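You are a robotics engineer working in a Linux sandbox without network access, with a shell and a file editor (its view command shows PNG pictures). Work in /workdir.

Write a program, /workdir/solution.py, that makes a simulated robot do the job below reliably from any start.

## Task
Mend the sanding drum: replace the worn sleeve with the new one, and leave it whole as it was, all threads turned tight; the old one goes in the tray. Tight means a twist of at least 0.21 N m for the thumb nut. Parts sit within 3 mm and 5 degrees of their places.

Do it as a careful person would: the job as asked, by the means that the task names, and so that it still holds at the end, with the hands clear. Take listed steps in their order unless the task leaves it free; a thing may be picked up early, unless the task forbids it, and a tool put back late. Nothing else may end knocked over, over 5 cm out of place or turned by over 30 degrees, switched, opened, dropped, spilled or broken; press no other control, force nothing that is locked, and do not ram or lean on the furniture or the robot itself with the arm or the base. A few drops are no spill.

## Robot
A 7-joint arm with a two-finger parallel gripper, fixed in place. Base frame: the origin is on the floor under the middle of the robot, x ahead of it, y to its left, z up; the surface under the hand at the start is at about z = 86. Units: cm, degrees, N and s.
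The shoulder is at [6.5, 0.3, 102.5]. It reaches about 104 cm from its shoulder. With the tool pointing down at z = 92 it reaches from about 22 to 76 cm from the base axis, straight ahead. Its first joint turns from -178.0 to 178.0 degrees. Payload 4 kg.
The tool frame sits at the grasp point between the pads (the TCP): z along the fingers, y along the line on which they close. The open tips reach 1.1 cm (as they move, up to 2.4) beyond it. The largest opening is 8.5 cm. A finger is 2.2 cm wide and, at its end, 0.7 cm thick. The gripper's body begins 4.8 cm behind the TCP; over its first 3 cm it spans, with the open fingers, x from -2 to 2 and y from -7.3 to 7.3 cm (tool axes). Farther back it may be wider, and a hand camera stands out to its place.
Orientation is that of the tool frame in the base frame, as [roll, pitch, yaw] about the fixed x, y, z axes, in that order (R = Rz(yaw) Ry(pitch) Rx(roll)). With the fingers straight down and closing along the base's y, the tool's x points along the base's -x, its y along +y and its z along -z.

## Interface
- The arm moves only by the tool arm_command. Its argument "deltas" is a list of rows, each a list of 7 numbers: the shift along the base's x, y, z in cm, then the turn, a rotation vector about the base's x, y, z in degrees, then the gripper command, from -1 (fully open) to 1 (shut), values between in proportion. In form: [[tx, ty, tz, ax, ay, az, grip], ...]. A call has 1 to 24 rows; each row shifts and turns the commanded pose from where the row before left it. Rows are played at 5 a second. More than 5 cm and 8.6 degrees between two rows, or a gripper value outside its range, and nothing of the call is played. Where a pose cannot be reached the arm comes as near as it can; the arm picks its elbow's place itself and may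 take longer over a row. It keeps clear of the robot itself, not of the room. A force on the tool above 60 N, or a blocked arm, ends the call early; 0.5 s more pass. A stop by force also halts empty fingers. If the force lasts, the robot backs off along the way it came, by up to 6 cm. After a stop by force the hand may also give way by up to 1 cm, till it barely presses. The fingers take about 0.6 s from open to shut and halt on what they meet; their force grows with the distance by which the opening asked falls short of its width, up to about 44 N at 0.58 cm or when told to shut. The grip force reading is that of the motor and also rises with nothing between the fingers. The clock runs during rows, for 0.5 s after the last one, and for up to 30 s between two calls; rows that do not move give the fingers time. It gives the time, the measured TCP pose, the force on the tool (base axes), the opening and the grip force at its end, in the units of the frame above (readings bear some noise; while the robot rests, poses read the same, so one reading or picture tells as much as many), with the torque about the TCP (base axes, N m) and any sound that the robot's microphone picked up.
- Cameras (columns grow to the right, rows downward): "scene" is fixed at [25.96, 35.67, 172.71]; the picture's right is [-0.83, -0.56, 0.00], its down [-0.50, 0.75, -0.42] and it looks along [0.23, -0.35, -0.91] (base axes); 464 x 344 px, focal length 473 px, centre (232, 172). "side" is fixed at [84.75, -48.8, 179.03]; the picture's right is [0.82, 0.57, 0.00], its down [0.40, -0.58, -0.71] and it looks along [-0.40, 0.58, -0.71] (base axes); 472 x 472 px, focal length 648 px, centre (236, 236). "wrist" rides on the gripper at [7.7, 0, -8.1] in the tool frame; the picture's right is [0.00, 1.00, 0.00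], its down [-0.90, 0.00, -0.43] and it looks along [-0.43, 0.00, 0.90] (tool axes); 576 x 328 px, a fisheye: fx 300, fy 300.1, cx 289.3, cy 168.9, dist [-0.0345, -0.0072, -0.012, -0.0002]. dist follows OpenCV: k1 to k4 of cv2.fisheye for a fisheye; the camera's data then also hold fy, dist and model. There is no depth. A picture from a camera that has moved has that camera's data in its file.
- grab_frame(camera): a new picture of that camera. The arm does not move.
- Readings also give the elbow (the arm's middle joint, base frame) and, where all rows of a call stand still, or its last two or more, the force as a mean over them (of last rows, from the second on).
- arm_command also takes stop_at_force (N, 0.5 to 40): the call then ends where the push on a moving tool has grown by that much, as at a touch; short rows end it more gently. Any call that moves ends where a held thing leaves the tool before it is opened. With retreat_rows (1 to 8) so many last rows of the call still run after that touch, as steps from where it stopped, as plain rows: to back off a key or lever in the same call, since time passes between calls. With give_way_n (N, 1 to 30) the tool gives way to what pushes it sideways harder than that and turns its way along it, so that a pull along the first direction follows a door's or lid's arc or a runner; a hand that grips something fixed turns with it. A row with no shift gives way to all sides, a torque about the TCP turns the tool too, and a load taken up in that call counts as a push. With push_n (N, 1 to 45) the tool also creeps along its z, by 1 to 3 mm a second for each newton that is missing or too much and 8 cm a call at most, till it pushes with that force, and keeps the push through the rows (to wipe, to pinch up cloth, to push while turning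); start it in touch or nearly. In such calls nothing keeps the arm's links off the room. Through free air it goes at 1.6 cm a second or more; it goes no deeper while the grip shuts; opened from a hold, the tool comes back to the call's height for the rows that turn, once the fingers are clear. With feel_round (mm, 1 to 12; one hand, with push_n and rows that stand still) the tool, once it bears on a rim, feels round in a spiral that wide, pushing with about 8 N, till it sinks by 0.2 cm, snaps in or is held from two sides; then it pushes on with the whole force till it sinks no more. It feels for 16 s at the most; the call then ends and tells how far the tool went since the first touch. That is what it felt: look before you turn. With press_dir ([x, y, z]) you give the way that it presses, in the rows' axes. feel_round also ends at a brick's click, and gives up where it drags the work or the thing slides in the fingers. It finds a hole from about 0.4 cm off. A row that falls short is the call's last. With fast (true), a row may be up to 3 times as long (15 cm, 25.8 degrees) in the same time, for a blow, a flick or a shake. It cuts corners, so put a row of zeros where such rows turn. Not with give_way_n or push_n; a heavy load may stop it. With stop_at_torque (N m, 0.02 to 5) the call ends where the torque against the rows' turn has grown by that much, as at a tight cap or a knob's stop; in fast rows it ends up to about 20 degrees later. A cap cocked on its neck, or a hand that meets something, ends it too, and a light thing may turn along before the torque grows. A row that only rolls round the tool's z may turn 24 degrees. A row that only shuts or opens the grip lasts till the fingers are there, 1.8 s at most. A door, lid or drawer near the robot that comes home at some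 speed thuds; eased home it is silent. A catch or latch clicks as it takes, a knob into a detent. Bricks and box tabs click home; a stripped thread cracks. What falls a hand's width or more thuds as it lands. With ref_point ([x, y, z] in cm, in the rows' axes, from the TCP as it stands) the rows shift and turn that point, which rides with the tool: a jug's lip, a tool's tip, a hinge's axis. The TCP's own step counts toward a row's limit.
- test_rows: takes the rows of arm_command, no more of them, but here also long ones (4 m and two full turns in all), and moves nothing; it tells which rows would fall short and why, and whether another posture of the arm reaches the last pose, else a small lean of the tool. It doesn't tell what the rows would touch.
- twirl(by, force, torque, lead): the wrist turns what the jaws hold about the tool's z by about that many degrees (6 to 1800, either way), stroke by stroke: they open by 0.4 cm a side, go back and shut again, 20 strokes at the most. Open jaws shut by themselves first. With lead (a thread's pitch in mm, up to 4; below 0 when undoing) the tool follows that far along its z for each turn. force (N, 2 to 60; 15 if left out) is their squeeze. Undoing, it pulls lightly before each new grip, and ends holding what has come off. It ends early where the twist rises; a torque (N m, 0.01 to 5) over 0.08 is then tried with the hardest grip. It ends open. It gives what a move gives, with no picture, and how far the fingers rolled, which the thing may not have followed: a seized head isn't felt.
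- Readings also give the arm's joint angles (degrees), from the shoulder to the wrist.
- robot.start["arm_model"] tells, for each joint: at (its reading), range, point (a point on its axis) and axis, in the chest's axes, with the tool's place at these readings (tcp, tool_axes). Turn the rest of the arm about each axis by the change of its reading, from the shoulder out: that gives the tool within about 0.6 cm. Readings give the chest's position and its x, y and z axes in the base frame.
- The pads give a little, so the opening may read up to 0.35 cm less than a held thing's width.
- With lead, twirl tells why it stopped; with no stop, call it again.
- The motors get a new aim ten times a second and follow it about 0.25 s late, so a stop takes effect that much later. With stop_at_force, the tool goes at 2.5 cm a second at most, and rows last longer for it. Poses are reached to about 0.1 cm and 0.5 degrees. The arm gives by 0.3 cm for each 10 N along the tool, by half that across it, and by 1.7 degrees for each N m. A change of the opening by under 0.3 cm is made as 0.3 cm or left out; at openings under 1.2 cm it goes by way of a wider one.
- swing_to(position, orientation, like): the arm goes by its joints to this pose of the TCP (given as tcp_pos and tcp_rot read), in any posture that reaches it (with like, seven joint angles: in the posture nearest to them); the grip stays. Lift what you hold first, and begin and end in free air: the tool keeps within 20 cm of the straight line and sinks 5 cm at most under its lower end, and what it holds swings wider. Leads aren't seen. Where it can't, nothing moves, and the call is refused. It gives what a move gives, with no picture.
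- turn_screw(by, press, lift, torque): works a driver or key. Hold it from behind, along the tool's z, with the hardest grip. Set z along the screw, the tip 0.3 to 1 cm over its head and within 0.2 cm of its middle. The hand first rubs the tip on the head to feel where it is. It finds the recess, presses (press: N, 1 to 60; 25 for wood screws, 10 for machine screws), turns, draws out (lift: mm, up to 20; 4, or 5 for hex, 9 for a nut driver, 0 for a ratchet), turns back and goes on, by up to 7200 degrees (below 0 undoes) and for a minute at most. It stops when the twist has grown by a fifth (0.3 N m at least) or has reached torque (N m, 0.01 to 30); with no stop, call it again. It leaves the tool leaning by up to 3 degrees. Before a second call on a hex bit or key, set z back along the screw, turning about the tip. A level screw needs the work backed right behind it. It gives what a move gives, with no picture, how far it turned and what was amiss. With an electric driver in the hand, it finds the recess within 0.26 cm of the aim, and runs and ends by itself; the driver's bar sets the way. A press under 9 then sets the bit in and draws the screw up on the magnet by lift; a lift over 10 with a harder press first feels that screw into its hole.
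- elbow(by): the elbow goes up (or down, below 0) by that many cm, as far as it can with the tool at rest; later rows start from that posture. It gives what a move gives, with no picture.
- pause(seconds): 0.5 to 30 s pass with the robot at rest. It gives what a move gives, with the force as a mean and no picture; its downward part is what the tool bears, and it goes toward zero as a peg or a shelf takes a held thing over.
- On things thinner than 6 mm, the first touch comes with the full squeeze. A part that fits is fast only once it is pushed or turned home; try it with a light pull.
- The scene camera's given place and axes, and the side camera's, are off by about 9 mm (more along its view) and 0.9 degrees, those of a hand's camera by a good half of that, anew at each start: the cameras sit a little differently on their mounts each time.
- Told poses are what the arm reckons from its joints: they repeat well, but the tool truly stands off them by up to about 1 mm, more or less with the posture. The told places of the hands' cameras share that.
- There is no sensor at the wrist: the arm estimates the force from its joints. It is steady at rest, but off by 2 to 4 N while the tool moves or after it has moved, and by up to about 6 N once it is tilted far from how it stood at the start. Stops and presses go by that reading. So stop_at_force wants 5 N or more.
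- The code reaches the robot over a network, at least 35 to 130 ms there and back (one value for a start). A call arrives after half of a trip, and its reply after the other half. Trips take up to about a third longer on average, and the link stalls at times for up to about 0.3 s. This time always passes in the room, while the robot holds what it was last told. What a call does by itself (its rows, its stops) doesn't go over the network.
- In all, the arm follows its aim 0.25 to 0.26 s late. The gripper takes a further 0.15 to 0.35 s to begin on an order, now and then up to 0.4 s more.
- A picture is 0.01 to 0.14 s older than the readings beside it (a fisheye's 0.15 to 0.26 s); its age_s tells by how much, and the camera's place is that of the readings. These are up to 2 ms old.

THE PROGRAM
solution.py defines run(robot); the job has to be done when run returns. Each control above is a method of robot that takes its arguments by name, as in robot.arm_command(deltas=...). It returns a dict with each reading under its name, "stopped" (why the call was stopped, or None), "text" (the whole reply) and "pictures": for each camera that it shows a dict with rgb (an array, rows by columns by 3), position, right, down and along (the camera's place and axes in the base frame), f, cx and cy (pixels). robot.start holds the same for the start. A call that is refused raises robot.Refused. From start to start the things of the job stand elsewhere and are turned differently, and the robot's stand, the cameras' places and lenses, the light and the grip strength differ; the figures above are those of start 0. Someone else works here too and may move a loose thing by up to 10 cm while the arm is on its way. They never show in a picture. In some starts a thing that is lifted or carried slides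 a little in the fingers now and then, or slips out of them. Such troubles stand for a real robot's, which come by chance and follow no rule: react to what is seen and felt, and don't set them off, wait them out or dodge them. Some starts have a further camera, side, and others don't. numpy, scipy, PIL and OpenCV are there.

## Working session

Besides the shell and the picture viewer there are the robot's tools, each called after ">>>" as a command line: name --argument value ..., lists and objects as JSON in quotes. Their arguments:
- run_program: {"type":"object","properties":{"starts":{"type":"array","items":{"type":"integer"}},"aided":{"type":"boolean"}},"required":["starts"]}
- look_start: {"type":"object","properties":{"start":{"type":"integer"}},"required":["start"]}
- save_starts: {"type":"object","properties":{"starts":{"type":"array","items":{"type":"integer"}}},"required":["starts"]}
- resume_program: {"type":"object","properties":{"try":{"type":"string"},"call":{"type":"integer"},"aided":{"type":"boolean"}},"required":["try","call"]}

Start 0 reads:
t: 0.0
tcp_pos: [36.05, 10.76, 117.78]
tcp_rot: [-179.9, 0.0, 180.0]
wrist_force: [0.0, 0.0, 0.0]
ft_torque: [0.0, 0.0, 0.0]
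finger_gap: 8.5
gripper_force: 0.1
joint angles: [118.7, -15.1, 78.9, 82.9, 15.1, 99.7, 142.4]
elbow: [11.9, -8.6, 143.3]
chest position: [0.01, -0.0, 102.48]
chest axes: [[1.0, -0.0002, 0.0], [0.0002, 1.0, 0.0], [0.0, 0.0, 1.0]]
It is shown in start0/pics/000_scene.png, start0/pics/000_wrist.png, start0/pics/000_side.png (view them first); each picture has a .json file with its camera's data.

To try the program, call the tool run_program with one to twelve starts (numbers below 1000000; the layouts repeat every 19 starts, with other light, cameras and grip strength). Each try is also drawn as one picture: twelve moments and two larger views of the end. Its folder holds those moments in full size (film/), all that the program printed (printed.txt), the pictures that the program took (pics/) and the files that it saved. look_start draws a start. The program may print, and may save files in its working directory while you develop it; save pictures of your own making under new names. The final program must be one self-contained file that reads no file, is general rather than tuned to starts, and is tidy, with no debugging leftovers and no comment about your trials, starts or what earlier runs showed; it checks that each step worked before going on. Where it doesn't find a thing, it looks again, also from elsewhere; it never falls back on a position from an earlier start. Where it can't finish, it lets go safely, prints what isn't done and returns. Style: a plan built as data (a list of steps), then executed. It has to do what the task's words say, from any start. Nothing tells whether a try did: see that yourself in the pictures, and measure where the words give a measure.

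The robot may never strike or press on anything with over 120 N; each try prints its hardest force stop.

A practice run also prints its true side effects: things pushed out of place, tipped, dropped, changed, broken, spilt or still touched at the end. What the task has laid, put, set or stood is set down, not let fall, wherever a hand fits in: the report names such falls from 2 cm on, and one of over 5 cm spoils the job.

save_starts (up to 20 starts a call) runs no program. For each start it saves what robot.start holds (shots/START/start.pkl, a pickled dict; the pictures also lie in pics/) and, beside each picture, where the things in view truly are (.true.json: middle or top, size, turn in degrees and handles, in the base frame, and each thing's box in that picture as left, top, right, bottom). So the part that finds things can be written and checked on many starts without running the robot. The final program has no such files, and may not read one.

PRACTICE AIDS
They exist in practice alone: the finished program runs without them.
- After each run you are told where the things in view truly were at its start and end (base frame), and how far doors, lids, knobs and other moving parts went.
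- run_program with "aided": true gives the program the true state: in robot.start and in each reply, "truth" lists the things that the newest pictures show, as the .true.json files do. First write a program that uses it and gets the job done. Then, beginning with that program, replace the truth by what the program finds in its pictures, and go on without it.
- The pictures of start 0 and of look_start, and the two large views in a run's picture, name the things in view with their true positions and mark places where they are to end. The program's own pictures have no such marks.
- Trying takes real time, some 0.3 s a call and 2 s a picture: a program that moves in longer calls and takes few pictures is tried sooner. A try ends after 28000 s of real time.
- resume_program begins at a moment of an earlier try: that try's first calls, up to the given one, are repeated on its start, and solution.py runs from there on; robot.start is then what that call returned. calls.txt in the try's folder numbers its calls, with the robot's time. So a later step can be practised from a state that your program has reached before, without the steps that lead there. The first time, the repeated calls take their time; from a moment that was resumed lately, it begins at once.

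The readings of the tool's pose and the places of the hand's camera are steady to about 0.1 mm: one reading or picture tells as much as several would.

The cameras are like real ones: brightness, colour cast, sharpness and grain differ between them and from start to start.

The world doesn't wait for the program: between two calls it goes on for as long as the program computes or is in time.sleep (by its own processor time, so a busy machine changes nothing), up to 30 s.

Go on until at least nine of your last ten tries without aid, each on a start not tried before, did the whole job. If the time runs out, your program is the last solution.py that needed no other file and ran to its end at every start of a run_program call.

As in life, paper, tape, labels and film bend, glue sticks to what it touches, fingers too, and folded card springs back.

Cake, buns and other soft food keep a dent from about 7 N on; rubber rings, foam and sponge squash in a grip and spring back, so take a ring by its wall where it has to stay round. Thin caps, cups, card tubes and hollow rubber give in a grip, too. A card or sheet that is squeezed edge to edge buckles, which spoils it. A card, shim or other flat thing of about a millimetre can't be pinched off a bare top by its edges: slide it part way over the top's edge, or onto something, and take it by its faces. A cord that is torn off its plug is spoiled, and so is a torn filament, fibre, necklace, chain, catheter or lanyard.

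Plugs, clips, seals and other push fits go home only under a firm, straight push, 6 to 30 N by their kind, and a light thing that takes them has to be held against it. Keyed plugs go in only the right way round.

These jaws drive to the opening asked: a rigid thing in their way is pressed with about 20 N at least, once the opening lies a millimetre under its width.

```bash
cd /workdir; ls -laR . | head -50; for f in start0/pics/*.json; do echo $f; cat $f; echo; done; nproc; python3 -c "import cv2, scipy, numpy; print(cv2.__version__, scipy.__version__, numpy.__version__)"
```

```text
.:
total 16
drwxr-xr-x  4 agent agent 4096 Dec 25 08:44 .
drwxr-xr-x 22 root  root  4096 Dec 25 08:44 ..
drwxr-xr-x  2 agent agent 4096 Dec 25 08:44 pics
drwxr-xr-x  3 agent agent 4096 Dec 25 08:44 start0

./pics:
total 8
drwxr-xr-x 2 agent agent 4096 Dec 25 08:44 .
drwxr-xr-x 4 agent agent 4096 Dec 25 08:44 ..

./start0:
total 12
drwxr-xr-x 3 agent agent 4096 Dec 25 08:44 .
drwxr-xr-x 4 agent agent 4096 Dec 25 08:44 ..
drwxr-xr-x 2 agent agent 4096 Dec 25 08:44 pics

./start0/pics:
total 880
drwxr-xr-x 2 agent agent   4096 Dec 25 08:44 .
drwxr-xr-x 3 agent agent   4096 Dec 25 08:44 ..
-rw-r--r-- 1 agent agent    194 Jan  1  1970 000_scene.json
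-rw-r--r-- 1 agent agent 244658 Jan  1  1970 000_scene.png
-rw-r--r-- 1 agent agent    195 Jan  1  1970 000_side.json
-rw-r--r-- 1 agent agent 361752 Jan  1  1970 000_side.png
-rw-r--r-- 1 agent agent    270 Jan  1  1970 000_wrist.json
-rw-r--r-- 1 agent agent 269143 Jan  1  1970 000_wrist.png
start0/pics/000_scene.json
{"position": [25.96, 35.67, 172.71], "right": [-0.8306, -0.5569, 0.0], "down": [-0.5048, 0.753, -0.422], "along": [0.235, -0.3506, -0.9066], "f": 472.6, "cx": 232.0, "cy": 172.0, "age_s": 0.052}
start0/pics/000_side.json
{"position": [84.75, -48.8, 179.03], "right": [0.8214, 0.5703, 0.0], "down": [0.4042, -0.5822, -0.7055], "along": [-0.4023, 0.5795, -0.7087], "f": 648.4, "cx": 236.0, "cy": 236.0, "age_s": 0.083}
start0/pics/000_wrist.json
{"position": [28.4, 10.8, 125.94], "right": [0.0011, 1.0, 0.0005], "down": [0.9026, -0.0013, 0.4305], "along": [0.4305, -0.0001, -0.9026], "f": 300.0, "cx": 289.3, "cy": 168.9, "fy": 300.1, "dist": [-0.0345, -0.0072, -0.012, -0.0002], "model": "fisheye", "age_s": 0.205}
2
4.12.0 1.16.1 2.3.5
```

View /workdir/start0/pics/000_scene.png

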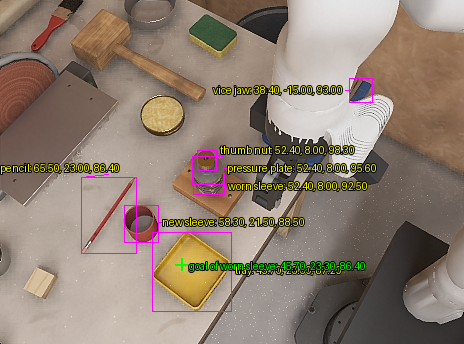

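View /workdir/start0/pics/000_wrist.png

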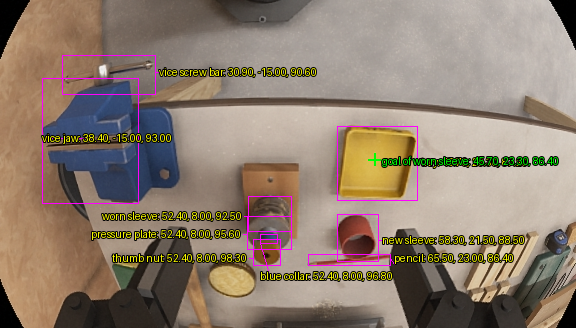

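View /workdir/start0/pics/000_side.png

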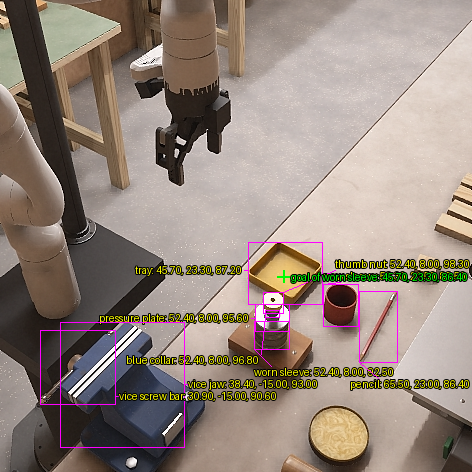

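>>> save_starts --starts '[0,1,2,3,4,5,6,7,8,9,10,11,12,13,14,15,16,17,18]'

```text
shots/0: start.pkl, pics/000_scene.true.json, pics/000_wrist.true.json, pics/000_side.true.json
shots/1: start.pkl, pics/000_scene.true.json, pics/000_wrist.true.json, pics/000_side.true.json
shots/2: start.pkl, pics/000_scene.true.json, pics/000_wrist.true.json, pics/000_side.true.json
shots/3: start.pkl, pics/000_scene.true.json, pics/000_wrist.true.json, pics/000_side.true.json
shots/4: start.pkl, pics/000_scene.true.json, pics/000_wrist.true.json, pics/000_side.true.json
shots/5: start.pkl, pics/000_scene.true.json, pics/000_wrist.true.json, pics/000_side.true.json
shots/6: start.pkl, pics/000_scene.true.json, pics/000_wrist.true.json, pics/000_side.true.json
shots/7: start.pkl, pics/000_scene.true.json, pics/000_wrist.true.json, pics/000_side.true.json
shots/8: start.pkl, pics/000_scene.true.json, pics/000_wrist.true.json, pics/000_side.true.json
shots/9: start.pkl, pics/000_scene.true.json, pics/000_wrist.true.json, pics/000_side.true.json
shots/10: start.pkl, pics/000_scene.true.json, pics/000_wrist.true.json, pics/000_side.true.json
shots/11: start.pkl, pics/000_scene.true.json, pics/000_wrist.true.json, pics/000_side.true.json
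shots/12: start.pkl, pics/000_scene.true.json, pics/000_wrist.true.json, pics/000_side.true.json
shots/13: start.pkl, pics/000_scene.true.json, pics/000_wrist.true.json, pics/000_side.true.json
shots/14: start.pkl, pics/000_scene.true.json, pics/000_wrist.true.json, pics/000_side.true.json
shots/15: start.pkl, pics/000_scene.true.json, pics/000_wrist.true.json, pics/000_side.true.json
shots/16: start.pkl, pics/000_scene.true.json, pics/000_wrist.true.json, pics/000_side.true.json
shots/17: start.pkl, pics/000_scene.true.json, pics/000_wrist.true.json, pics/000_side.true.json
shots/18: start.pkl, pics/000_scene.true.json, pics/000_wrist.true.json, pics/000_side.true.json
```

```bash
cd /workdir; ls -R shots/0; cat shots/0/pics/*.true.json; python3 -c "
import pickle
s=pickle.load(open('shots/0/start.pkl','rb'))
for k,v in s.items():
    if k=='pictures':
        for c,p in v.items(): print(c,{a:(b if a!='rgb' else b.shape) for a,b in p.items()})
    else: print(k,':',v)
"
```

```text
shots/0:
pics
start.pkl

shots/0/pics:
000_scene.json
000_scene.png
000_scene.true.json
000_side.json
000_side.png
000_side.true.json
000_wrist.json
000_wrist.png
000_wrist.true.json
{"time_s": 0.0, "things": [{"name": "new sleeve", "centre": [58.3, 21.5, 88.5], "size": [5.5, 5.4, 5.0], "yaw": -117.0, "tilt": 0, "foot_top_z": [86.0, 91.0], "box": [124, 205, 158, 242]}, {"name": "pressure plate", "centre": [52.4, 8.0, 95.6], "size": [5.6, 5.6, 1.3], "yaw": -90.0, "tilt": 0, "foot_top_z": [95.0, 96.3], "box": [192, 156, 223, 184]}, {"name": "blue collar", "centre": [52.4, 8.0, 96.8], "size": [2.2, 2.2, 1.1], "yaw": -90.0, "tilt": 0, "foot_top_z": [96.3, 97.4]}, {"name": "thumb nut", "centre": [52.4, 8.0, 98.3], "size": [3.1, 3.1, 1.9], "yaw": -90.0, "tilt": 0, "foot_top_z": [97.4, 99.3], "box":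 [197, 150, 216, 170]}, {"name": "worn sleeve", "centre": [52.4, 8.0, 92.5], "size": [5.5, 5.4, 5.0], "yaw": -90.0, "tilt": 0, "foot_top_z": [90.0, 95.0], "box": [193, 173, 224, 194]}, {"name": "drum scrap", "top": [45.7, 23.3, 86.4], "size": [9.9, 9.9], "yaw": -92.0}, {"name": "tray", "centre": [45.7, 23.3, 87.2], "size": [10.5, 10.5, 2.5], "yaw": -92.0, "tilt": 0, "foot_top_z": [86.0, 88.5], "box": [152, 232, 231, 311]}, {"name": "vice jaw", "centre": [38.4, -15.0, 93.0], "moves": "slides", "axis": [-1.0, 0.0, 0.0], "now": 0.0, "shut_open": [0.0, 8.0], "box": [349, 78, 372, 102]}, {"name": "vice screw bar", "centre": [30.9, -15.0, 90.6], "handles": [[30.7, -15.0, 90.6]], "moves": "turns", "axis": [1.0, 0.0, 0.0], "pivot": [32.5, -15.0, 90.6], "now": 0.0, "shut_open": [0.0, 200.0]}, {"name": "pencil", "centre": [65.5, 23.0, 86.4], "size": [17.2, 0.8, 0.8], "yaw": -85.0, "tilt": 0, "foot_top_z": [86.0, 86.8], "box": [81, 177, 136, 253]}]}{"time_s": 0.0, "things": [{"name": "new sleeve", "centre": [58.3, 21.5, 88.5], "size": [5.5, 5.4, 5.0], "yaw": -117.0, "tilt": 0, "foot_top_z": [86.0, 91.0], "box": [323, 284, 358, 326]}, {"name": "pressure plate", "centre": [52.4, 8.0, 95.6], "size": [5.6, 5.6, 1.3], "yaw": -90.0, "tilt": 0, "foot_top_z": [95.0, 96.3], "box": [255, 304, 289, 331]}, {"name": "blue collar", "centre": [52.4, 8.0, 96.8], "size": [2.2, 2.2, 1.1], "yaw": -90.0, "tilt": 0, "foot_top_z": [96.3, 97.4], "box": [265, 310, 279, 317]}, {"name": "thumb nut", "centre": [52.4, 8.0, 98.3], "size": [3.1, 3.1, 1.9], "yaw": -90.0, "tilt": 0, "foot_top_z": [97.4, 99.3], "box": [263, 292, 283, 313]}, {"name": "worn sleeve", "centre": [52.4, 8.0, 92.5], "size": [5.5, 5.4, 5.0], "yaw": -90.0, "tilt": 0, "foot_top_z": [90.0, 95.0], "box": [254, 321, 289, 349]}, {"name": "drum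 scrap", "top": [45.7, 23.3, 86.4], "size": [9.9, 9.9], "yaw": -92.0}, {"name": "tray", "centre": [45.7, 23.3, 87.2], "size": [10.5, 10.5, 2.5], "yaw": -92.0, "tilt": 0, "foot_top_z": [86.0, 88.5], "box": [248, 242, 322, 304]}, {"name": "vice jaw", "centre": [38.4, -15.0, 93.0], "moves": "slides", "axis": [-1.0, 0.0, 0.0], "now": 0.0, "shut_open": [0.0, 8.0], "box": [60, 322, 184, 447]}, {"name": "vice screw bar", "centre": [30.9, -15.0, 90.6], "handles": [[30.7, -15.0, 90.6]], "moves": "turns", "axis": [1.0, 0.0, 0.0], "pivot": [32.5, -15.0, 90.6], "now": 0.0, "shut_open": [0.0, 200.0], "box": [40, 330, 115, 404]}, {"name": "pencil", "centre": [65.5, 23.0, 86.4], "size": [17.2, 0.8, 0.8], "yaw": -85.0, "tilt": 0, "foot_top_z": [86.0, 86.8], "box": [359, 291, 397, 362]}]}{"time_s": 0.0, "things": [{"name": "new sleeve", "centre": [58.3, 21.5, 88.5], "size": [5.5, 5.4, 5.0], "yaw": -117.0, "tilt": 0, "foot_top_z": [86.0, 91.0], "box": [337, 214, 378, 261]}, {"name": "pressure plate", "centre": [52.4, 8.0, 95.6], "size": [5.6, 5.6, 1.3], "yaw": -90.0, "tilt": 0, "foot_top_z": [95.0, 96.3], "box": [247, 216, 291, 249]}, {"name": "blue collar", "centre": [52.4, 8.0, 96.8], "size": [2.2, 2.2, 1.1], "yaw": -90.0, "tilt": 0, "foot_top_z": [96.3, 97.4], "box": [260, 234, 277, 243]}, {"name": "thumb nut", "centre": [52.4, 8.0, 98.3], "size": [3.1, 3.1, 1.9], "yaw": -90.0, "tilt": 0, "foot_top_z": [97.4, 99.3], "box": [253, 239, 280, 265]}, {"name": "worn sleeve", "centre": [52.4, 8.0, 92.5], "size": [5.5, 5.4, 5.0], "yaw": -90.0, "tilt": 0, "foot_top_z": [90.0, 95.0], "box": [248, 196, 291, 231]}, {"name": "drum scrap", "top": [45.7, 23.3, 86.4], "size": [9.9, 9.9], "yaw": -92.0}, {"name": "tray", "centre": [45.7, 23.3, 87.2], "size": [10.5, 10.5, 2.5], "yaw": -92.0, "tilt": 0, "foot_top_z":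 [86.0, 88.5], "box": [337, 126, 417, 200]}, {"name": "vice jaw", "centre": [38.4, -15.0, 93.0], "moves": "slides", "axis": [-1.0, 0.0, 0.0], "now": 0.0, "shut_open": [0.0, 8.0], "box": [42, 78, 138, 203]}, {"name": "vice screw bar", "centre": [30.9, -15.0, 90.6], "handles": [[30.7, -15.0, 90.6]], "moves": "turns", "axis": [1.0, 0.0, 0.0], "pivot": [32.5, -15.0, 90.6], "now": 0.0, "shut_open": [0.0, 200.0], "box": [62, 55, 155, 94]}, {"name": "pencil", "centre": [65.5, 23.0, 86.4], "size": [17.2, 0.8, 0.8], "yaw": -85.0, "tilt": 0, "foot_top_z": [86.0, 86.8], "box": [308, 254, 390, 265]}]}stopped : None
text : t: 0.0
tcp_pos: [36.05, 10.76, 117.78]
tcp_rot: [-179.9, 0.0, 180.0]
wrist_force: [0.0, 0.0, 0.0]
ft_torque: [0.0, 0.0, 0.0]
finger_gap: 8.5
gripper_force: 0.1
joint angles: [118.7, -15.1, 78.9, 82.9, 15.1, 99.7, 142.4]
elbow: [11.9, -8.6, 143.3]
chest position: [0.01, -0.0, 102.48]
chest axes: [[1.0, -0.0002, 0.0], [0.0002, 1.0, 0.0], [0.0, 0.0, 1.0]]
t : 0.0
tcp_pos : [36.05, 10.76, 117.78]
tcp_rot : [-179.9, 0.0, 180.0]
wrist_force : [0.0, 0.0, 0.0]
ft_torque : [0.0, 0.0, 0.0]
finger_gap : 8.5
gripper_force : 0.1
joint angles : [118.7, -15.1, 78.9, 82.9, 15.1, 99.7, 142.4]
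elbow : [11.9, -8.6, 143.3]
chest position : [0.01, -0.0, 102.48]
chest axes : [[1.0, -0.0002, 0.0], [0.0002, 1.0, 0.0], [0.0, 0.0, 1.0]]
scene {'position': array([ 25.96,  35.67, 172.71]), 'right': array([-0.8306, -0.5569,  0.    ]), 'down': array([-0.5048,  0.753 , -0.422 ]), 'along': array([ 0.235 , -0.3506, -0.9066]), 'f': 472.6, 'cx': 232.0, 'cy': 172.0, 'age_s': 0.052, 'rgb': (344, 464, 3)}
wrist {'position': array([ 28.4 ,  10.8 , 125.94]), 'right': array([1.1e-03, 1.0e+00, 5.0e-04]), 'down': array([ 0.9026, -0.0013,  0.4305]), 'along': array([ 4.305e-01, -1.000e-04, -9.026e-01]), 'f': 300.0, 'cx': 289.3, 'cy': 168.9, 'fy': 300.1, 'dist': array([-0.0345, -0.0072, -0.012 , -0.0002]), 'model': 'fisheye', 'age_s': 0.205, 'rgb': (328, 576, 3)}
side {'position': array([ 84.75, -48.8 , 179.03]), 'right': array([0.8214, 0.5703, 0.    ]), 'down': array([ 0.4042, -0.5822, -0.7055]), 'along': array([-0.4023,  0.5795, -0.7087]), 'f': 648.4, 'cx': 236.0, 'cy': 236.0, 'age_s': 0.083, 'rgb': (472, 472, 3)}
arm_model : {'at': [118.72, -15.11, 78.94, 82.95, 15.1, 99.74, 142.4], 'range': [[-175.0, 175.0], [-126.0, 126.0], [-175.0, 175.0], [2.0, 145.0], [-175.0, 175.0], [-117.0, 117.0], [-175.0, 175.0]], 'point': [[6.0, 0.0, -12.84], [6.47, 0.26, 0.0], [9.67, -4.24, 20.31], [11.9, -8.58, 40.78], [27.79, 4.42, 44.45], [36.05, 10.8, 46.23], [36.04, 10.79, 29.49]], 'axis': [[0.0, 0.0, 1.0], [-0.877, -0.4806, 0.0], [-0.1253, 0.2286, -0.9654], [-0.6236, 0.7387, 0.2558], [-0.7812, -0.6013, -0.1682], [-0.6098, 0.7926, -0.0011], [0.0001, 0.0014, 1.0]], 'slides': [False, False, False, False, False, False, False], 'tcp': [36.04, 10.77, 15.28], 'tool_axes': [[-1.0, 0.0005, 0.0001], [0.0005, 1.0, -0.0014], [-0.0001, -0.0014, -1.0]]}
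```

```bash
cd /workdir; cat > /tmp/summ.py <<'E'
import json,glob,pickle
for i in range(19):
    T={}
    for f in glob.glob(f'shots/{i}/pics/*.true.json'):
        for t in json.load(open(f))['things']: T[t['name']]=t
    s=pickle.load(open(f'shots/{i}/start.pkl','rb'))
    print('==',i,s['tcp_pos'],s['tcp_rot'],s['chest position'],s['joint angles'],list(s['pictures']))
    for n,t in T.items():
        if 'vice' in n: 
            print('    ',n,t.get('centre')); continue
        print('    ',n,t.get('centre',t.get('top')),t.get('size'),t.get('yaw'),t.get('tilt'),t.get('foot_top_z'))
E
python3 /tmp/summ.py
```

```text
== 0 [36.05, 10.76, 117.78] [-179.9, 0.0, 180.0] [0.01, -0.0, 102.48] [118.7, -15.1, 78.9, 82.9, 15.1, 99.7, 142.4] ['scene', 'wrist', 'side']
     new sleeve [58.3, 21.5, 88.5] [5.5, 5.4, 5.0] -117.0 0 [86.0, 91.0]
     pressure plate [52.4, 8.0, 95.6] [5.6, 5.6, 1.3] -90.0 0 [95.0, 96.3]
     blue collar [52.4, 8.0, 96.8] [2.2, 2.2, 1.1] -90.0 0 [96.3, 97.4]
     thumb nut [52.4, 8.0, 98.3] [3.1, 3.1, 1.9] -90.0 0 [97.4, 99.3]
     worn sleeve [52.4, 8.0, 92.5] [5.5, 5.4, 5.0] -90.0 0 [90.0, 95.0]
     drum scrap [45.7, 23.3, 86.4] [9.9, 9.9] -92.0 None None
     tray [45.7, 23.3, 87.2] [10.5, 10.5, 2.5] -92.0 0 [86.0, 88.5]
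     vice jaw [38.4, -15.0, 93.0]
     vice screw bar [30.9, -15.0, 90.6]
     pencil [65.5, 23.0, 86.4] [17.2, 0.8, 0.8] -85.0 0 [86.0, 86.8]
== 1 [39.9, 22.87, 118.07] [-180.0, 0.0, 179.9] [-0.0, 0.01, 102.47] [25.8, 14.2, -11.5, 65.6, 2.8, 100.4, 143.5] ['scene', 'wrist', 'side']
     new sleeve [57.6, 21.3, 88.5] [5.5, 5.4, 5.0] -60.0 0 [86.0, 91.0]
     pressure plate [52.4, 13.0, 95.6] [5.6, 5.6, 1.3] -90.0 0 [95.0, 96.3]
     blue collar [52.4, 13.0, 96.8] [2.2, 2.2, 1.1] -90.0 0 [96.3, 97.4]
     thumb nut [52.4, 13.0, 98.3] [3.1, 3.1, 1.9] -90.0 0 [97.4, 99.3]
     worn sleeve [52.4, 13.0, 92.5] [5.5, 5.4, 5.0] -90.0 0 [90.0, 95.0]
     drum scrap [44.8, 22.4, 86.4] [9.9, 9.9] -89.0 None None
     tray [44.8, 22.4, 87.2] [10.5, 10.5, 2.5] -89.0 0 [86.0, 88.5]
     pencil [65.5, 28.0, 86.4] [17.2, 0.8, 0.8] -85.0 0 [86.0, 86.8]
     vice jaw [38.4, -10.0, 93.0]
     vice screw bar [30.9, -10.0, 90.6]
== 2 [37.49, 3.39, 114.76] [179.9, 0.1, -180.0] [-0.0, -0.01, 102.48] [-63.7, 21.5, -98.1, 86.1, 21.4, 96.5, 147.7] ['scene', 'wrist', 'side']
     new sleeve [54.1, 12.4, 88.5] [5.5, 5.4, 5.0] 177.0 0 [86.0, 91.0]
     pressure plate [62.4, 3.0, 95.6] [5.6, 5.6, 1.3] -90.0 0 [95.0, 96.3]
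     blue collar [62.4, 3.0, 96.8] [2.2, 2.2, 1.1] -90.0 0 [96.3, 97.4]
     thumb nut [62.4, 3.0, 98.3] [3.1, 3.1, 1.9] -90.0 0 [97.4, 99.3]
     worn sleeve [62.4, 3.0, 92.5] [5.5, 5.4, 5.0] -90.0 0 [90.0, 95.0]
     drum scrap [65.7, 17.9, 86.4] [9.9, 9.9] -67.0 None None
     vice jaw [48.4, -20.0, 93.0]
     vice screw bar [40.9, -20.0, 90.6]
     tray [65.7, 17.9, 87.2] [10.5, 10.5, 2.5] -67.0 0 [86.0, 88.5]
== 3 [16.99, 33.55, 119.79] [-180.0, 0.0, 180.0] [0.01, -0.01, 102.48] [73.0, 6.2, 1.5, 72.1, -0.2, 101.7, 108.5] ['scene', 'wrist', 'side']
     new sleeve [38.6, 9.2, 88.5] [5.5, 5.4, 5.0] -175.0 0 [86.0, 91.0]
     pressure plate [47.4, 13.0, 95.6] [5.6, 5.6, 1.3] -90.0 0 [95.0, 96.3]
     blue collar [47.4, 13.0, 96.8] [2.2, 2.2, 1.1] -90.0 0 [96.3, 97.4]
     thumb nut [47.4, 13.0, 98.3] [3.1, 3.1, 1.9] -90.0 0 [97.4, 99.3]
     worn sleeve [47.4, 13.0, 92.5] [5.5, 5.4, 5.0] -90.0 0 [90.0, 95.0]
     drum scrap [48.2, 27.9, 86.4] [9.9, 9.9] 72.0 None None
== 4 [35.91, -28.75, 114.81] [180.0, 0.0, 180.0] [0.0, -0.01, 102.47] [-30.0, 13.9, 19.5, 72.2, -4.6, 94.6, -131.4] ['scene', 'wrist', 'side']
     new sleeve [43.5, -3.3, 88.5] [5.5, 5.4, 5.0] 16.0 0 [86.0, 91.0]
     pressure plate [52.4, -2.0, 95.6] [5.6, 5.6, 1.3] -90.0 0 [95.0, 96.3]
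     blue collar [52.4, -2.0, 96.8] [2.2, 2.2, 1.1] -90.0 0 [96.3, 97.4]
     thumb nut [52.4, -2.0, 98.3] [3.1, 3.1, 1.9] -90.0 0 [97.4, 99.3]
     worn sleeve [52.4, -2.0, 92.5] [5.5, 5.4, 5.0] -90.0 0 [90.0, 95.0]
     drum scrap [54.8, 11.5, 86.4] [9.9, 9.9] -116.0 None None
     vice jaw [38.4, -25.0, 93.0]
     vice screw bar [30.9, -25.0, 90.6]
== 5 [42.64, 17.32, 118.94] [179.9, -0.1, 179.9] [0.02, 0.01, 102.49] [8.0, 15.1, -25.2, 64.0, 6.4, 102.2, 148.9] ['scene', 'wrist', 'side']
     new sleeve [72.7, 21.0, 88.5] [5.5, 5.4, 5.0] 167.0 0 [86.0, 91.0]
     pressure plate [67.4, 3.0, 95.6] [5.6, 5.6, 1.3] -90.0 0 [95.0, 96.3]
     blue collar [67.4, 3.0, 96.8] [2.2, 2.2, 1.1] -90.0 0 [96.3, 97.4]
     thumb nut [67.4, 3.0, 98.3] [3.1, 3.1, 1.9] -90.0 0 [97.4, 99.3]
     worn sleeve [67.4, 3.0, 92.5] [5.5, 5.4, 5.0] -90.0 0 [90.0, 95.0]
     drum scrap [60.4, 14.9, 86.4] [9.9, 9.9] -97.0 None None
     tray [60.4, 14.9, 87.2] [10.5, 10.5, 2.5] -97.0 0 [86.0, 88.5]
== 6 [38.78, -24.63, 114.77] [180.0, -0.1, -180.0] [-0.0, -0.01, 102.48] [-22.2, 13.3, 20.3, 73.1, -4.6, 94.5, -138.3] ['scene', 'wrist', 'side']
     new sleeve [71.8, 17.2, 88.5] [5.5, 5.4, 5.0] 67.0 0 [86.0, 91.0]
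     pressure plate [67.4, -2.0, 95.6] [5.6, 5.6, 1.3] -90.0 0 [95.0, 96.3]
     blue collar [67.4, -2.0, 96.8] [2.2, 2.2, 1.1] -90.0 0 [96.3, 97.4]
     thumb nut [67.4, -2.0, 98.3] [3.1, 3.1, 1.9] -90.0 0 [97.4, 99.3]
     worn sleeve [67.4, -2.0, 92.5] [5.5, 5.4, 5.0] -90.0 0 [90.0, 95.0]
     drum scrap [59.2, 12.5, 86.4] [9.9, 9.9] -90.0 None None
     vice screw bar [45.9, -25.0, 90.6]
     vice jaw [53.4, -25.0, 93.0]
== 7 [34.61, 14.78, 116.88] [-180.0, 0.0, 180.0] [-0.01, -0.01, 102.47] [10.6, 1.8, -17.2, 82.2, 0.5, 96.0, 152.3] ['scene', 'wrist', 'side']
     new sleeve [62.7, 20.8, 88.5] [5.5, 5.4, 5.0] 180.0 0 [86.0, 91.0]
     pressure plate [57.4, 8.0, 95.6] [5.6, 5.6, 1.3] -90.0 0 [95.0, 96.3]
     blue collar [57.4, 8.0, 96.8] [2.2, 2.2, 1.1] -90.0 0 [96.3, 97.4]
     thumb nut [57.4, 8.0, 98.3] [3.1, 3.1, 1.9] -90.0 0 [97.4, 99.3]
     worn sleeve [57.4, 8.0, 92.5] [5.5, 5.4, 5.0] -90.0 0 [90.0, 95.0]
     drum scrap [50.9, 22.8, 86.4] [9.9, 9.9] -75.0 None None
     tray [50.9, 22.8, 87.2] [10.5, 10.5, 2.5] -75.0 0 [86.0, 88.5]
     vice jaw [43.4, -15.0, 93.0]
     vice screw bar [35.9, -15.0, 90.6]
== 8 [23.1, 29.75, 118.95] [180.0, 0.0, 179.9] [0.0, -0.01, 102.49] [60.5, 4.6, 0.7, 75.4, 0.0, 100.0, 120.1] ['scene', 'wrist', 'side']
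     new sleeve [72.9, 23.9, 88.5] [5.5, 5.4, 5.0] 24.0 0 [86.0, 91.0]
     pressure plate [67.4, 13.0, 95.6] [5.6, 5.6, 1.3] -90.0 0 [95.0, 96.3]
     blue collar [67.4, 13.0, 96.8] [2.2, 2.2, 1.1] -90.0 0 [96.3, 97.4]
     thumb nut [67.4, 13.0, 98.3] [3.1, 3.1, 1.9] -90.0 0 [97.4, 99.3]
     worn sleeve [67.4, 13.0, 92.5] [5.5, 5.4, 5.0] -90.0 0 [90.0, 95.0]
     drum scrap [61.6, 28.7, 86.4] [9.9, 9.9] -79.0 None None
== 9 [36.7, 8.58, 121.08] [-180.0, 0.1, 179.9] [0.01, 0.0, 102.5] [121.6, -19.6, 76.6, 76.1, 20.0, 107.4, 140.4] ['scene', 'wrist', 'side']
     new sleeve [58.9, 13.2, 88.5] [5.5, 5.4, 5.0] 64.0 0 [86.0, 91.0]
     pressure plate [52.4, 3.0, 95.6] [5.6, 5.6, 1.3] -90.0 0 [95.0, 96.3]
     blue collar [52.4, 3.0, 96.8] [2.2, 2.2, 1.1] -90.0 0 [96.3, 97.4]
     thumb nut [52.4, 3.0, 98.3] [3.1, 3.1, 1.9] -90.0 0 [97.4, 99.3]
     worn sleeve [52.4, 3.0, 92.5] [5.5, 5.4, 5.0] -90.0 0 [90.0, 95.0]
     drum scrap [47.4, 12.7, 86.4] [9.9, 9.9] -95.0 None None
     tray [47.4, 12.7, 87.2] [10.5, 10.5, 2.5] -95.0 0 [86.0, 88.5]
     vice jaw [38.4, -20.0, 93.0]
     vice screw bar [30.9, -20.0, 90.6]
== 10 [37.45, -3.91, 119.35] [-180.0, 0.0, 179.9] [0.01, -0.02, 102.5] [105.2, -29.5, 67.6, 79.9, 28.9, 109.6, 149.9] ['scene', 'wrist', 'side']
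     new sleeve [59.3, 21.9, 88.5] [5.5, 5.4, 5.0] -95.0 0 [86.0, 91.0]
     pressure plate [52.4, 8.0, 95.6] [5.6, 5.6, 1.3] -90.0 0 [95.0, 96.3]
     blue collar [52.4, 8.0, 96.8] [2.2, 2.2, 1.1] -90.0 0 [96.3, 97.4]
     thumb nut [52.4, 8.0, 98.3] [3.1, 3.1, 1.9] -90.0 0 [97.4, 99.3]
     worn sleeve [52.4, 8.0, 92.5] [5.5, 5.4, 5.0] -90.0 0 [90.0, 95.0]
     drum scrap [46.6, 26.0, 86.4] [9.9, 9.9] -114.0 None None
     vice jaw [38.4, -15.0, 93.0]
     vice screw bar [30.9, -15.0, 90.6]
== 11 [42.94, 1.16, 114.77] [-179.9, 0.1, -179.9] [0.01, 0.01, 102.48] [123.8, -33.4, 78.4, 81.3, 33.9, 103.7, 141.5] ['scene', 'wrist', 'side']
     new sleeve [67.6, 14.7, 88.5] [5.5, 5.4, 5.0] 17.0 0 [86.0, 91.0]
     pressure plate [57.4, 13.0, 95.6] [5.6, 5.6, 1.3] -90.0 0 [95.0, 96.3]
     blue collar [57.4, 13.0, 96.8] [2.2, 2.2, 1.1] -90.0 0 [96.3, 97.4]
     thumb nut [57.4, 13.0, 98.3] [3.1, 3.1, 1.9] -90.0 0 [97.4, 99.3]
     worn sleeve [57.4, 13.0, 92.5] [5.5, 5.4, 5.0] -90.0 0 [90.0, 95.0]
     drum scrap [56.0, 28.4, 86.4] [9.9, 9.9] -83.0 None None
     vice jaw [43.4, -10.0, 93.0]
     vice screw bar [35.9, -10.0, 90.6]
     tray [56.0, 28.4, 87.2] [10.5, 10.5, 2.5] -83.0 0 [86.0, 88.5]
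     open wax tin [75.0, 5.0, 87.1] [9.0, 9.0, 2.2] -90.0 0 [86.0, 88.2]
== 12 [37.5, -2.91, 114.8] [-180.0, 0.1, -180.0] [-0.0, -0.01, 102.46] [-121.1, -30.8, -68.4, 86.1, -29.5, 104.2, -132.1] ['scene', 'wrist', 'side']
     new sleeve [51.0, 28.4, 88.5] [5.5, 5.4, 5.0] 92.0 0 [86.0, 91.0]
     pressure plate [52.4, 3.0, 95.6] [5.6, 5.6, 1.3] -90.0 0 [95.0, 96.3]
     blue collar [52.4, 3.0, 96.8] [2.2, 2.2, 1.1] -90.0 0 [96.3, 97.4]
     thumb nut [52.4, 3.0, 98.3] [3.1, 3.1, 1.9] -90.0 0 [97.4, 99.3]
     worn sleeve [52.4, 3.0, 92.5] [5.5, 5.4, 5.0] -90.0 0 [90.0, 95.0]
     drum scrap [45.1, 17.1, 86.4] [9.9, 9.9] -82.0 None None
     vice jaw [38.4, -20.0, 93.0]
     vice screw bar [30.9, -20.0, 90.6]
     tray [45.1, 17.1, 87.2] [10.5, 10.5, 2.5] -82.0 0 [86.0, 88.5]
     open wax tin [70.0, -5.0, 87.1] [9.0, 9.0, 2.2] -90.0 0 [86.0, 88.2]
== 13 [36.89, 7.45, 114.78] [180.0, 0.0, 180.0] [0.02, 0.0, 102.48] [114.5, -20.3, 75.0, 88.9, 19.7, 96.1, 141.8] ['scene', 'wrist', 'side']
     new sleeve [64.9, 38.2, 88.5] [5.5, 5.4, 5.0] -168.0 0 [86.0, 91.0]
     pressure plate [62.4, 13.0, 95.6] [5.6, 5.6, 1.3] -90.0 0 [95.0, 96.3]
     blue collar [62.4, 13.0, 96.8] [2.2, 2.2, 1.1] -90.0 0 [96.3, 97.4]
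     thumb nut [62.4, 13.0, 98.3] [3.1, 3.1, 1.9] -90.0 0 [97.4, 99.3]
     worn sleeve [62.4, 13.0, 92.5] [5.5, 5.4, 5.0] -90.0 0 [90.0, 95.0]
     drum scrap [57.7, 26.5, 86.4] [9.9, 9.9] -93.0 None None
     vice screw bar [40.9, -10.0, 90.6]
     vice jaw [48.4, -10.0, 93.0]
     tray [57.7, 26.5, 87.2] [10.5, 10.5, 2.5] -93.0 0 [86.0, 88.5]
== 14 [40.35, -21.92, 114.76] [179.9, 0.0, 180.0] [0.0, 0.01, 102.48] [-17.5, 13.0, 20.7, 73.6, -4.6, 94.3, -142.7] ['scene', 'wrist', 'side']
     new sleeve [68.9, 8.5, 88.5] [5.5, 5.4, 5.0] -140.0 0 [86.0, 91.0]
     pressure plate [62.4, -2.0, 95.6] [5.6, 5.6, 1.3] -90.0 0 [95.0, 96.3]
     blue collar [62.4, -2.0, 96.8] [2.2, 2.2, 1.1] -90.0 0 [96.3, 97.4]
     thumb nut [62.4, -2.0, 98.3] [3.1, 3.1, 1.9] -90.0 0 [97.4, 99.3]
     worn sleeve [62.4, -2.0, 92.5] [5.5, 5.4, 5.0] -90.0 0 [90.0, 95.0]
     drum scrap [56.5, 10.0, 86.4] [9.9, 9.9] -75.0 None None
     vice jaw [48.4, -25.0, 93.0]
     vice screw bar [40.9, -25.0, 90.6]
== 15 [35.93, -11.13, 114.8] [180.0, 0.1, -180.0] [0.0, 0.01, 102.48] [-16.9, 0.5, 3.9, 87.3, -0.1, 92.1, -159.2] ['scene', 'wrist', 'side']
     new sleeve [56.5, 39.5, 88.5] [5.5, 5.4, 5.0] 159.0 0 [86.0, 91.0]
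     pressure plate [52.4, 13.0, 95.6] [5.6, 5.6, 1.3] -90.0 0 [95.0, 96.3]
     blue collar [52.4, 13.0, 96.8] [2.2, 2.2, 1.1] -90.0 0 [96.3, 97.4]
     thumb nut [52.4, 13.0, 98.3] [3.1, 3.1, 1.9] -90.0 0 [97.4, 99.3]
     worn sleeve [52.4, 13.0, 92.5] [5.5, 5.4, 5.0] -90.0 0 [90.0, 95.0]
     drum scrap [45.8, 28.6, 86.4] [9.9, 9.9] -97.0 None None
     vice jaw [38.4, -10.0, 93.0]
     vice screw bar [30.9, -10.0, 90.6]
== 16 [15.55, 34.22, 114.8] [-180.0, 0.0, -180.0] [0.01, -0.0, 102.48] [74.4, 5.6, 0.2, 81.8, -0.1, 92.6, 105.8] ['scene', 'wrist', 'side']
     new sleeve [54.1, 23.0, 88.5] [5.5, 5.4, 5.0] -104.0 0 [86.0, 91.0]
     pressure plate [47.4, 13.0, 95.6] [5.6, 5.6, 1.3] -90.0 0 [95.0, 96.3]
     blue collar [47.4, 13.0, 96.8] [2.2, 2.2, 1.1] -90.0 0 [96.3, 97.4]
     thumb nut [47.4, 13.0, 98.3] [3.1, 3.1, 1.9] -90.0 0 [97.4, 99.3]
     worn sleeve [47.4, 13.0, 92.5] [5.5, 5.4, 5.0] -90.0 0 [90.0, 95.0]
     drum scrap [42.5, 25.6, 86.4] [9.9, 9.9] -75.0 None None
     tray [42.5, 25.6, 87.2] [10.5, 10.5, 2.5] -75.0 0 [86.0, 88.5]
== 17 [34.06, -16.09, 119.87] [-180.0, 0.0, -180.0] [0.01, -0.01, 102.5] [-6.9, 1.5, 24.4, 77.0, -0.6, 101.5, -148.9] ['scene', 'wrist', 'side']
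     new sleeve [58.2, 19.8, 88.5] [5.5, 5.4, 5.0] 176.0 0 [86.0, 91.0]
     pressure plate [52.4, 8.0, 95.6] [5.6, 5.6, 1.3] -90.0 0 [95.0, 96.3]
     blue collar [52.4, 8.0, 96.8] [2.2, 2.2, 1.1] -90.0 0 [96.3, 97.4]
     thumb nut [52.4, 8.0, 98.3] [3.1, 3.1, 1.9] -90.0 0 [97.4, 99.3]
     worn sleeve [52.4, 8.0, 92.5] [5.5, 5.4, 5.0] -90.0 0 [90.0, 95.0]
     drum scrap [49.2, 31.2, 86.4] [9.9, 9.9] -84.0 None None
     vice jaw [38.4, -15.0, 93.0]
     vice screw bar [30.9, -15.0, 90.6]
== 18 [37.65, -0.49, 120.68] [179.9, 0.1, -180.0] [0.0, 0.01, 102.47] [107.5, -23.6, 72.4, 77.2, 23.7, 108.6, 151.5] ['scene', 'wrist', 'side']
     new sleeve [66.5, 22.4, 88.5] [5.5, 5.4, 5.0] -17.0 0 [86.0, 91.0]
     pressure plate [62.4, 8.0, 95.6] [5.6, 5.6, 1.3] -90.0 0 [95.0, 96.3]
     blue collar [62.4, 8.0, 96.8] [2.2, 2.2, 1.1] -90.0 0 [96.3, 97.4]
     thumb nut [62.4, 8.0, 98.3] [3.1, 3.1, 1.9] -90.0 0 [97.4, 99.3]
     worn sleeve [62.4, 8.0, 92.5] [5.5, 5.4, 5.0] -90.0 0 [90.0, 95.0]
     drum scrap [55.3, 17.6, 86.4] [9.9, 9.9] -81.0 None None
     vice jaw [48.4, -15.0, 93.0]
     vice screw bar [40.9, -15.0, 90.6]
     tray [55.3, 17.6, 87.2] [10.5, 10.5, 2.5] -81.0 0 [86.0, 88.5]
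```

```bash
cd /workdir; mkdir -p dev; python3 -c "
import pickle,cv2,numpy as np
for cam,nm,cols in (('wrist','w',3),('scene','s',4)):
  ims=[]
  for i in range(19):
    s=pickle.load(open(f'shots/{i}/start.pkl','rb'))
    im=s['pictures'][cam]['rgb'][:,:,::-1].copy()
    cv2.putText(im,str(i),(5,20),0,0.7,(0,255,0),2)
    ims.append(im)
  print(set(i.shape for i in ims))
  while len(ims)%cols: ims.append(ims[0]*0)
  rows=[np.hstack(ims[k:k+cols]) for k in range(0,len(ims),cols)]
  h=(len(rows)+1)//2
  cv2.imwrite(f'dev/{nm}_a.png',np.vstack(rows[:h])); cv2.imwrite(f'dev/{nm}_b.png',np.vstack(rows[h:]))
"
```

```text
{(328, 576, 3)}
{(344, 464, 3)}
```

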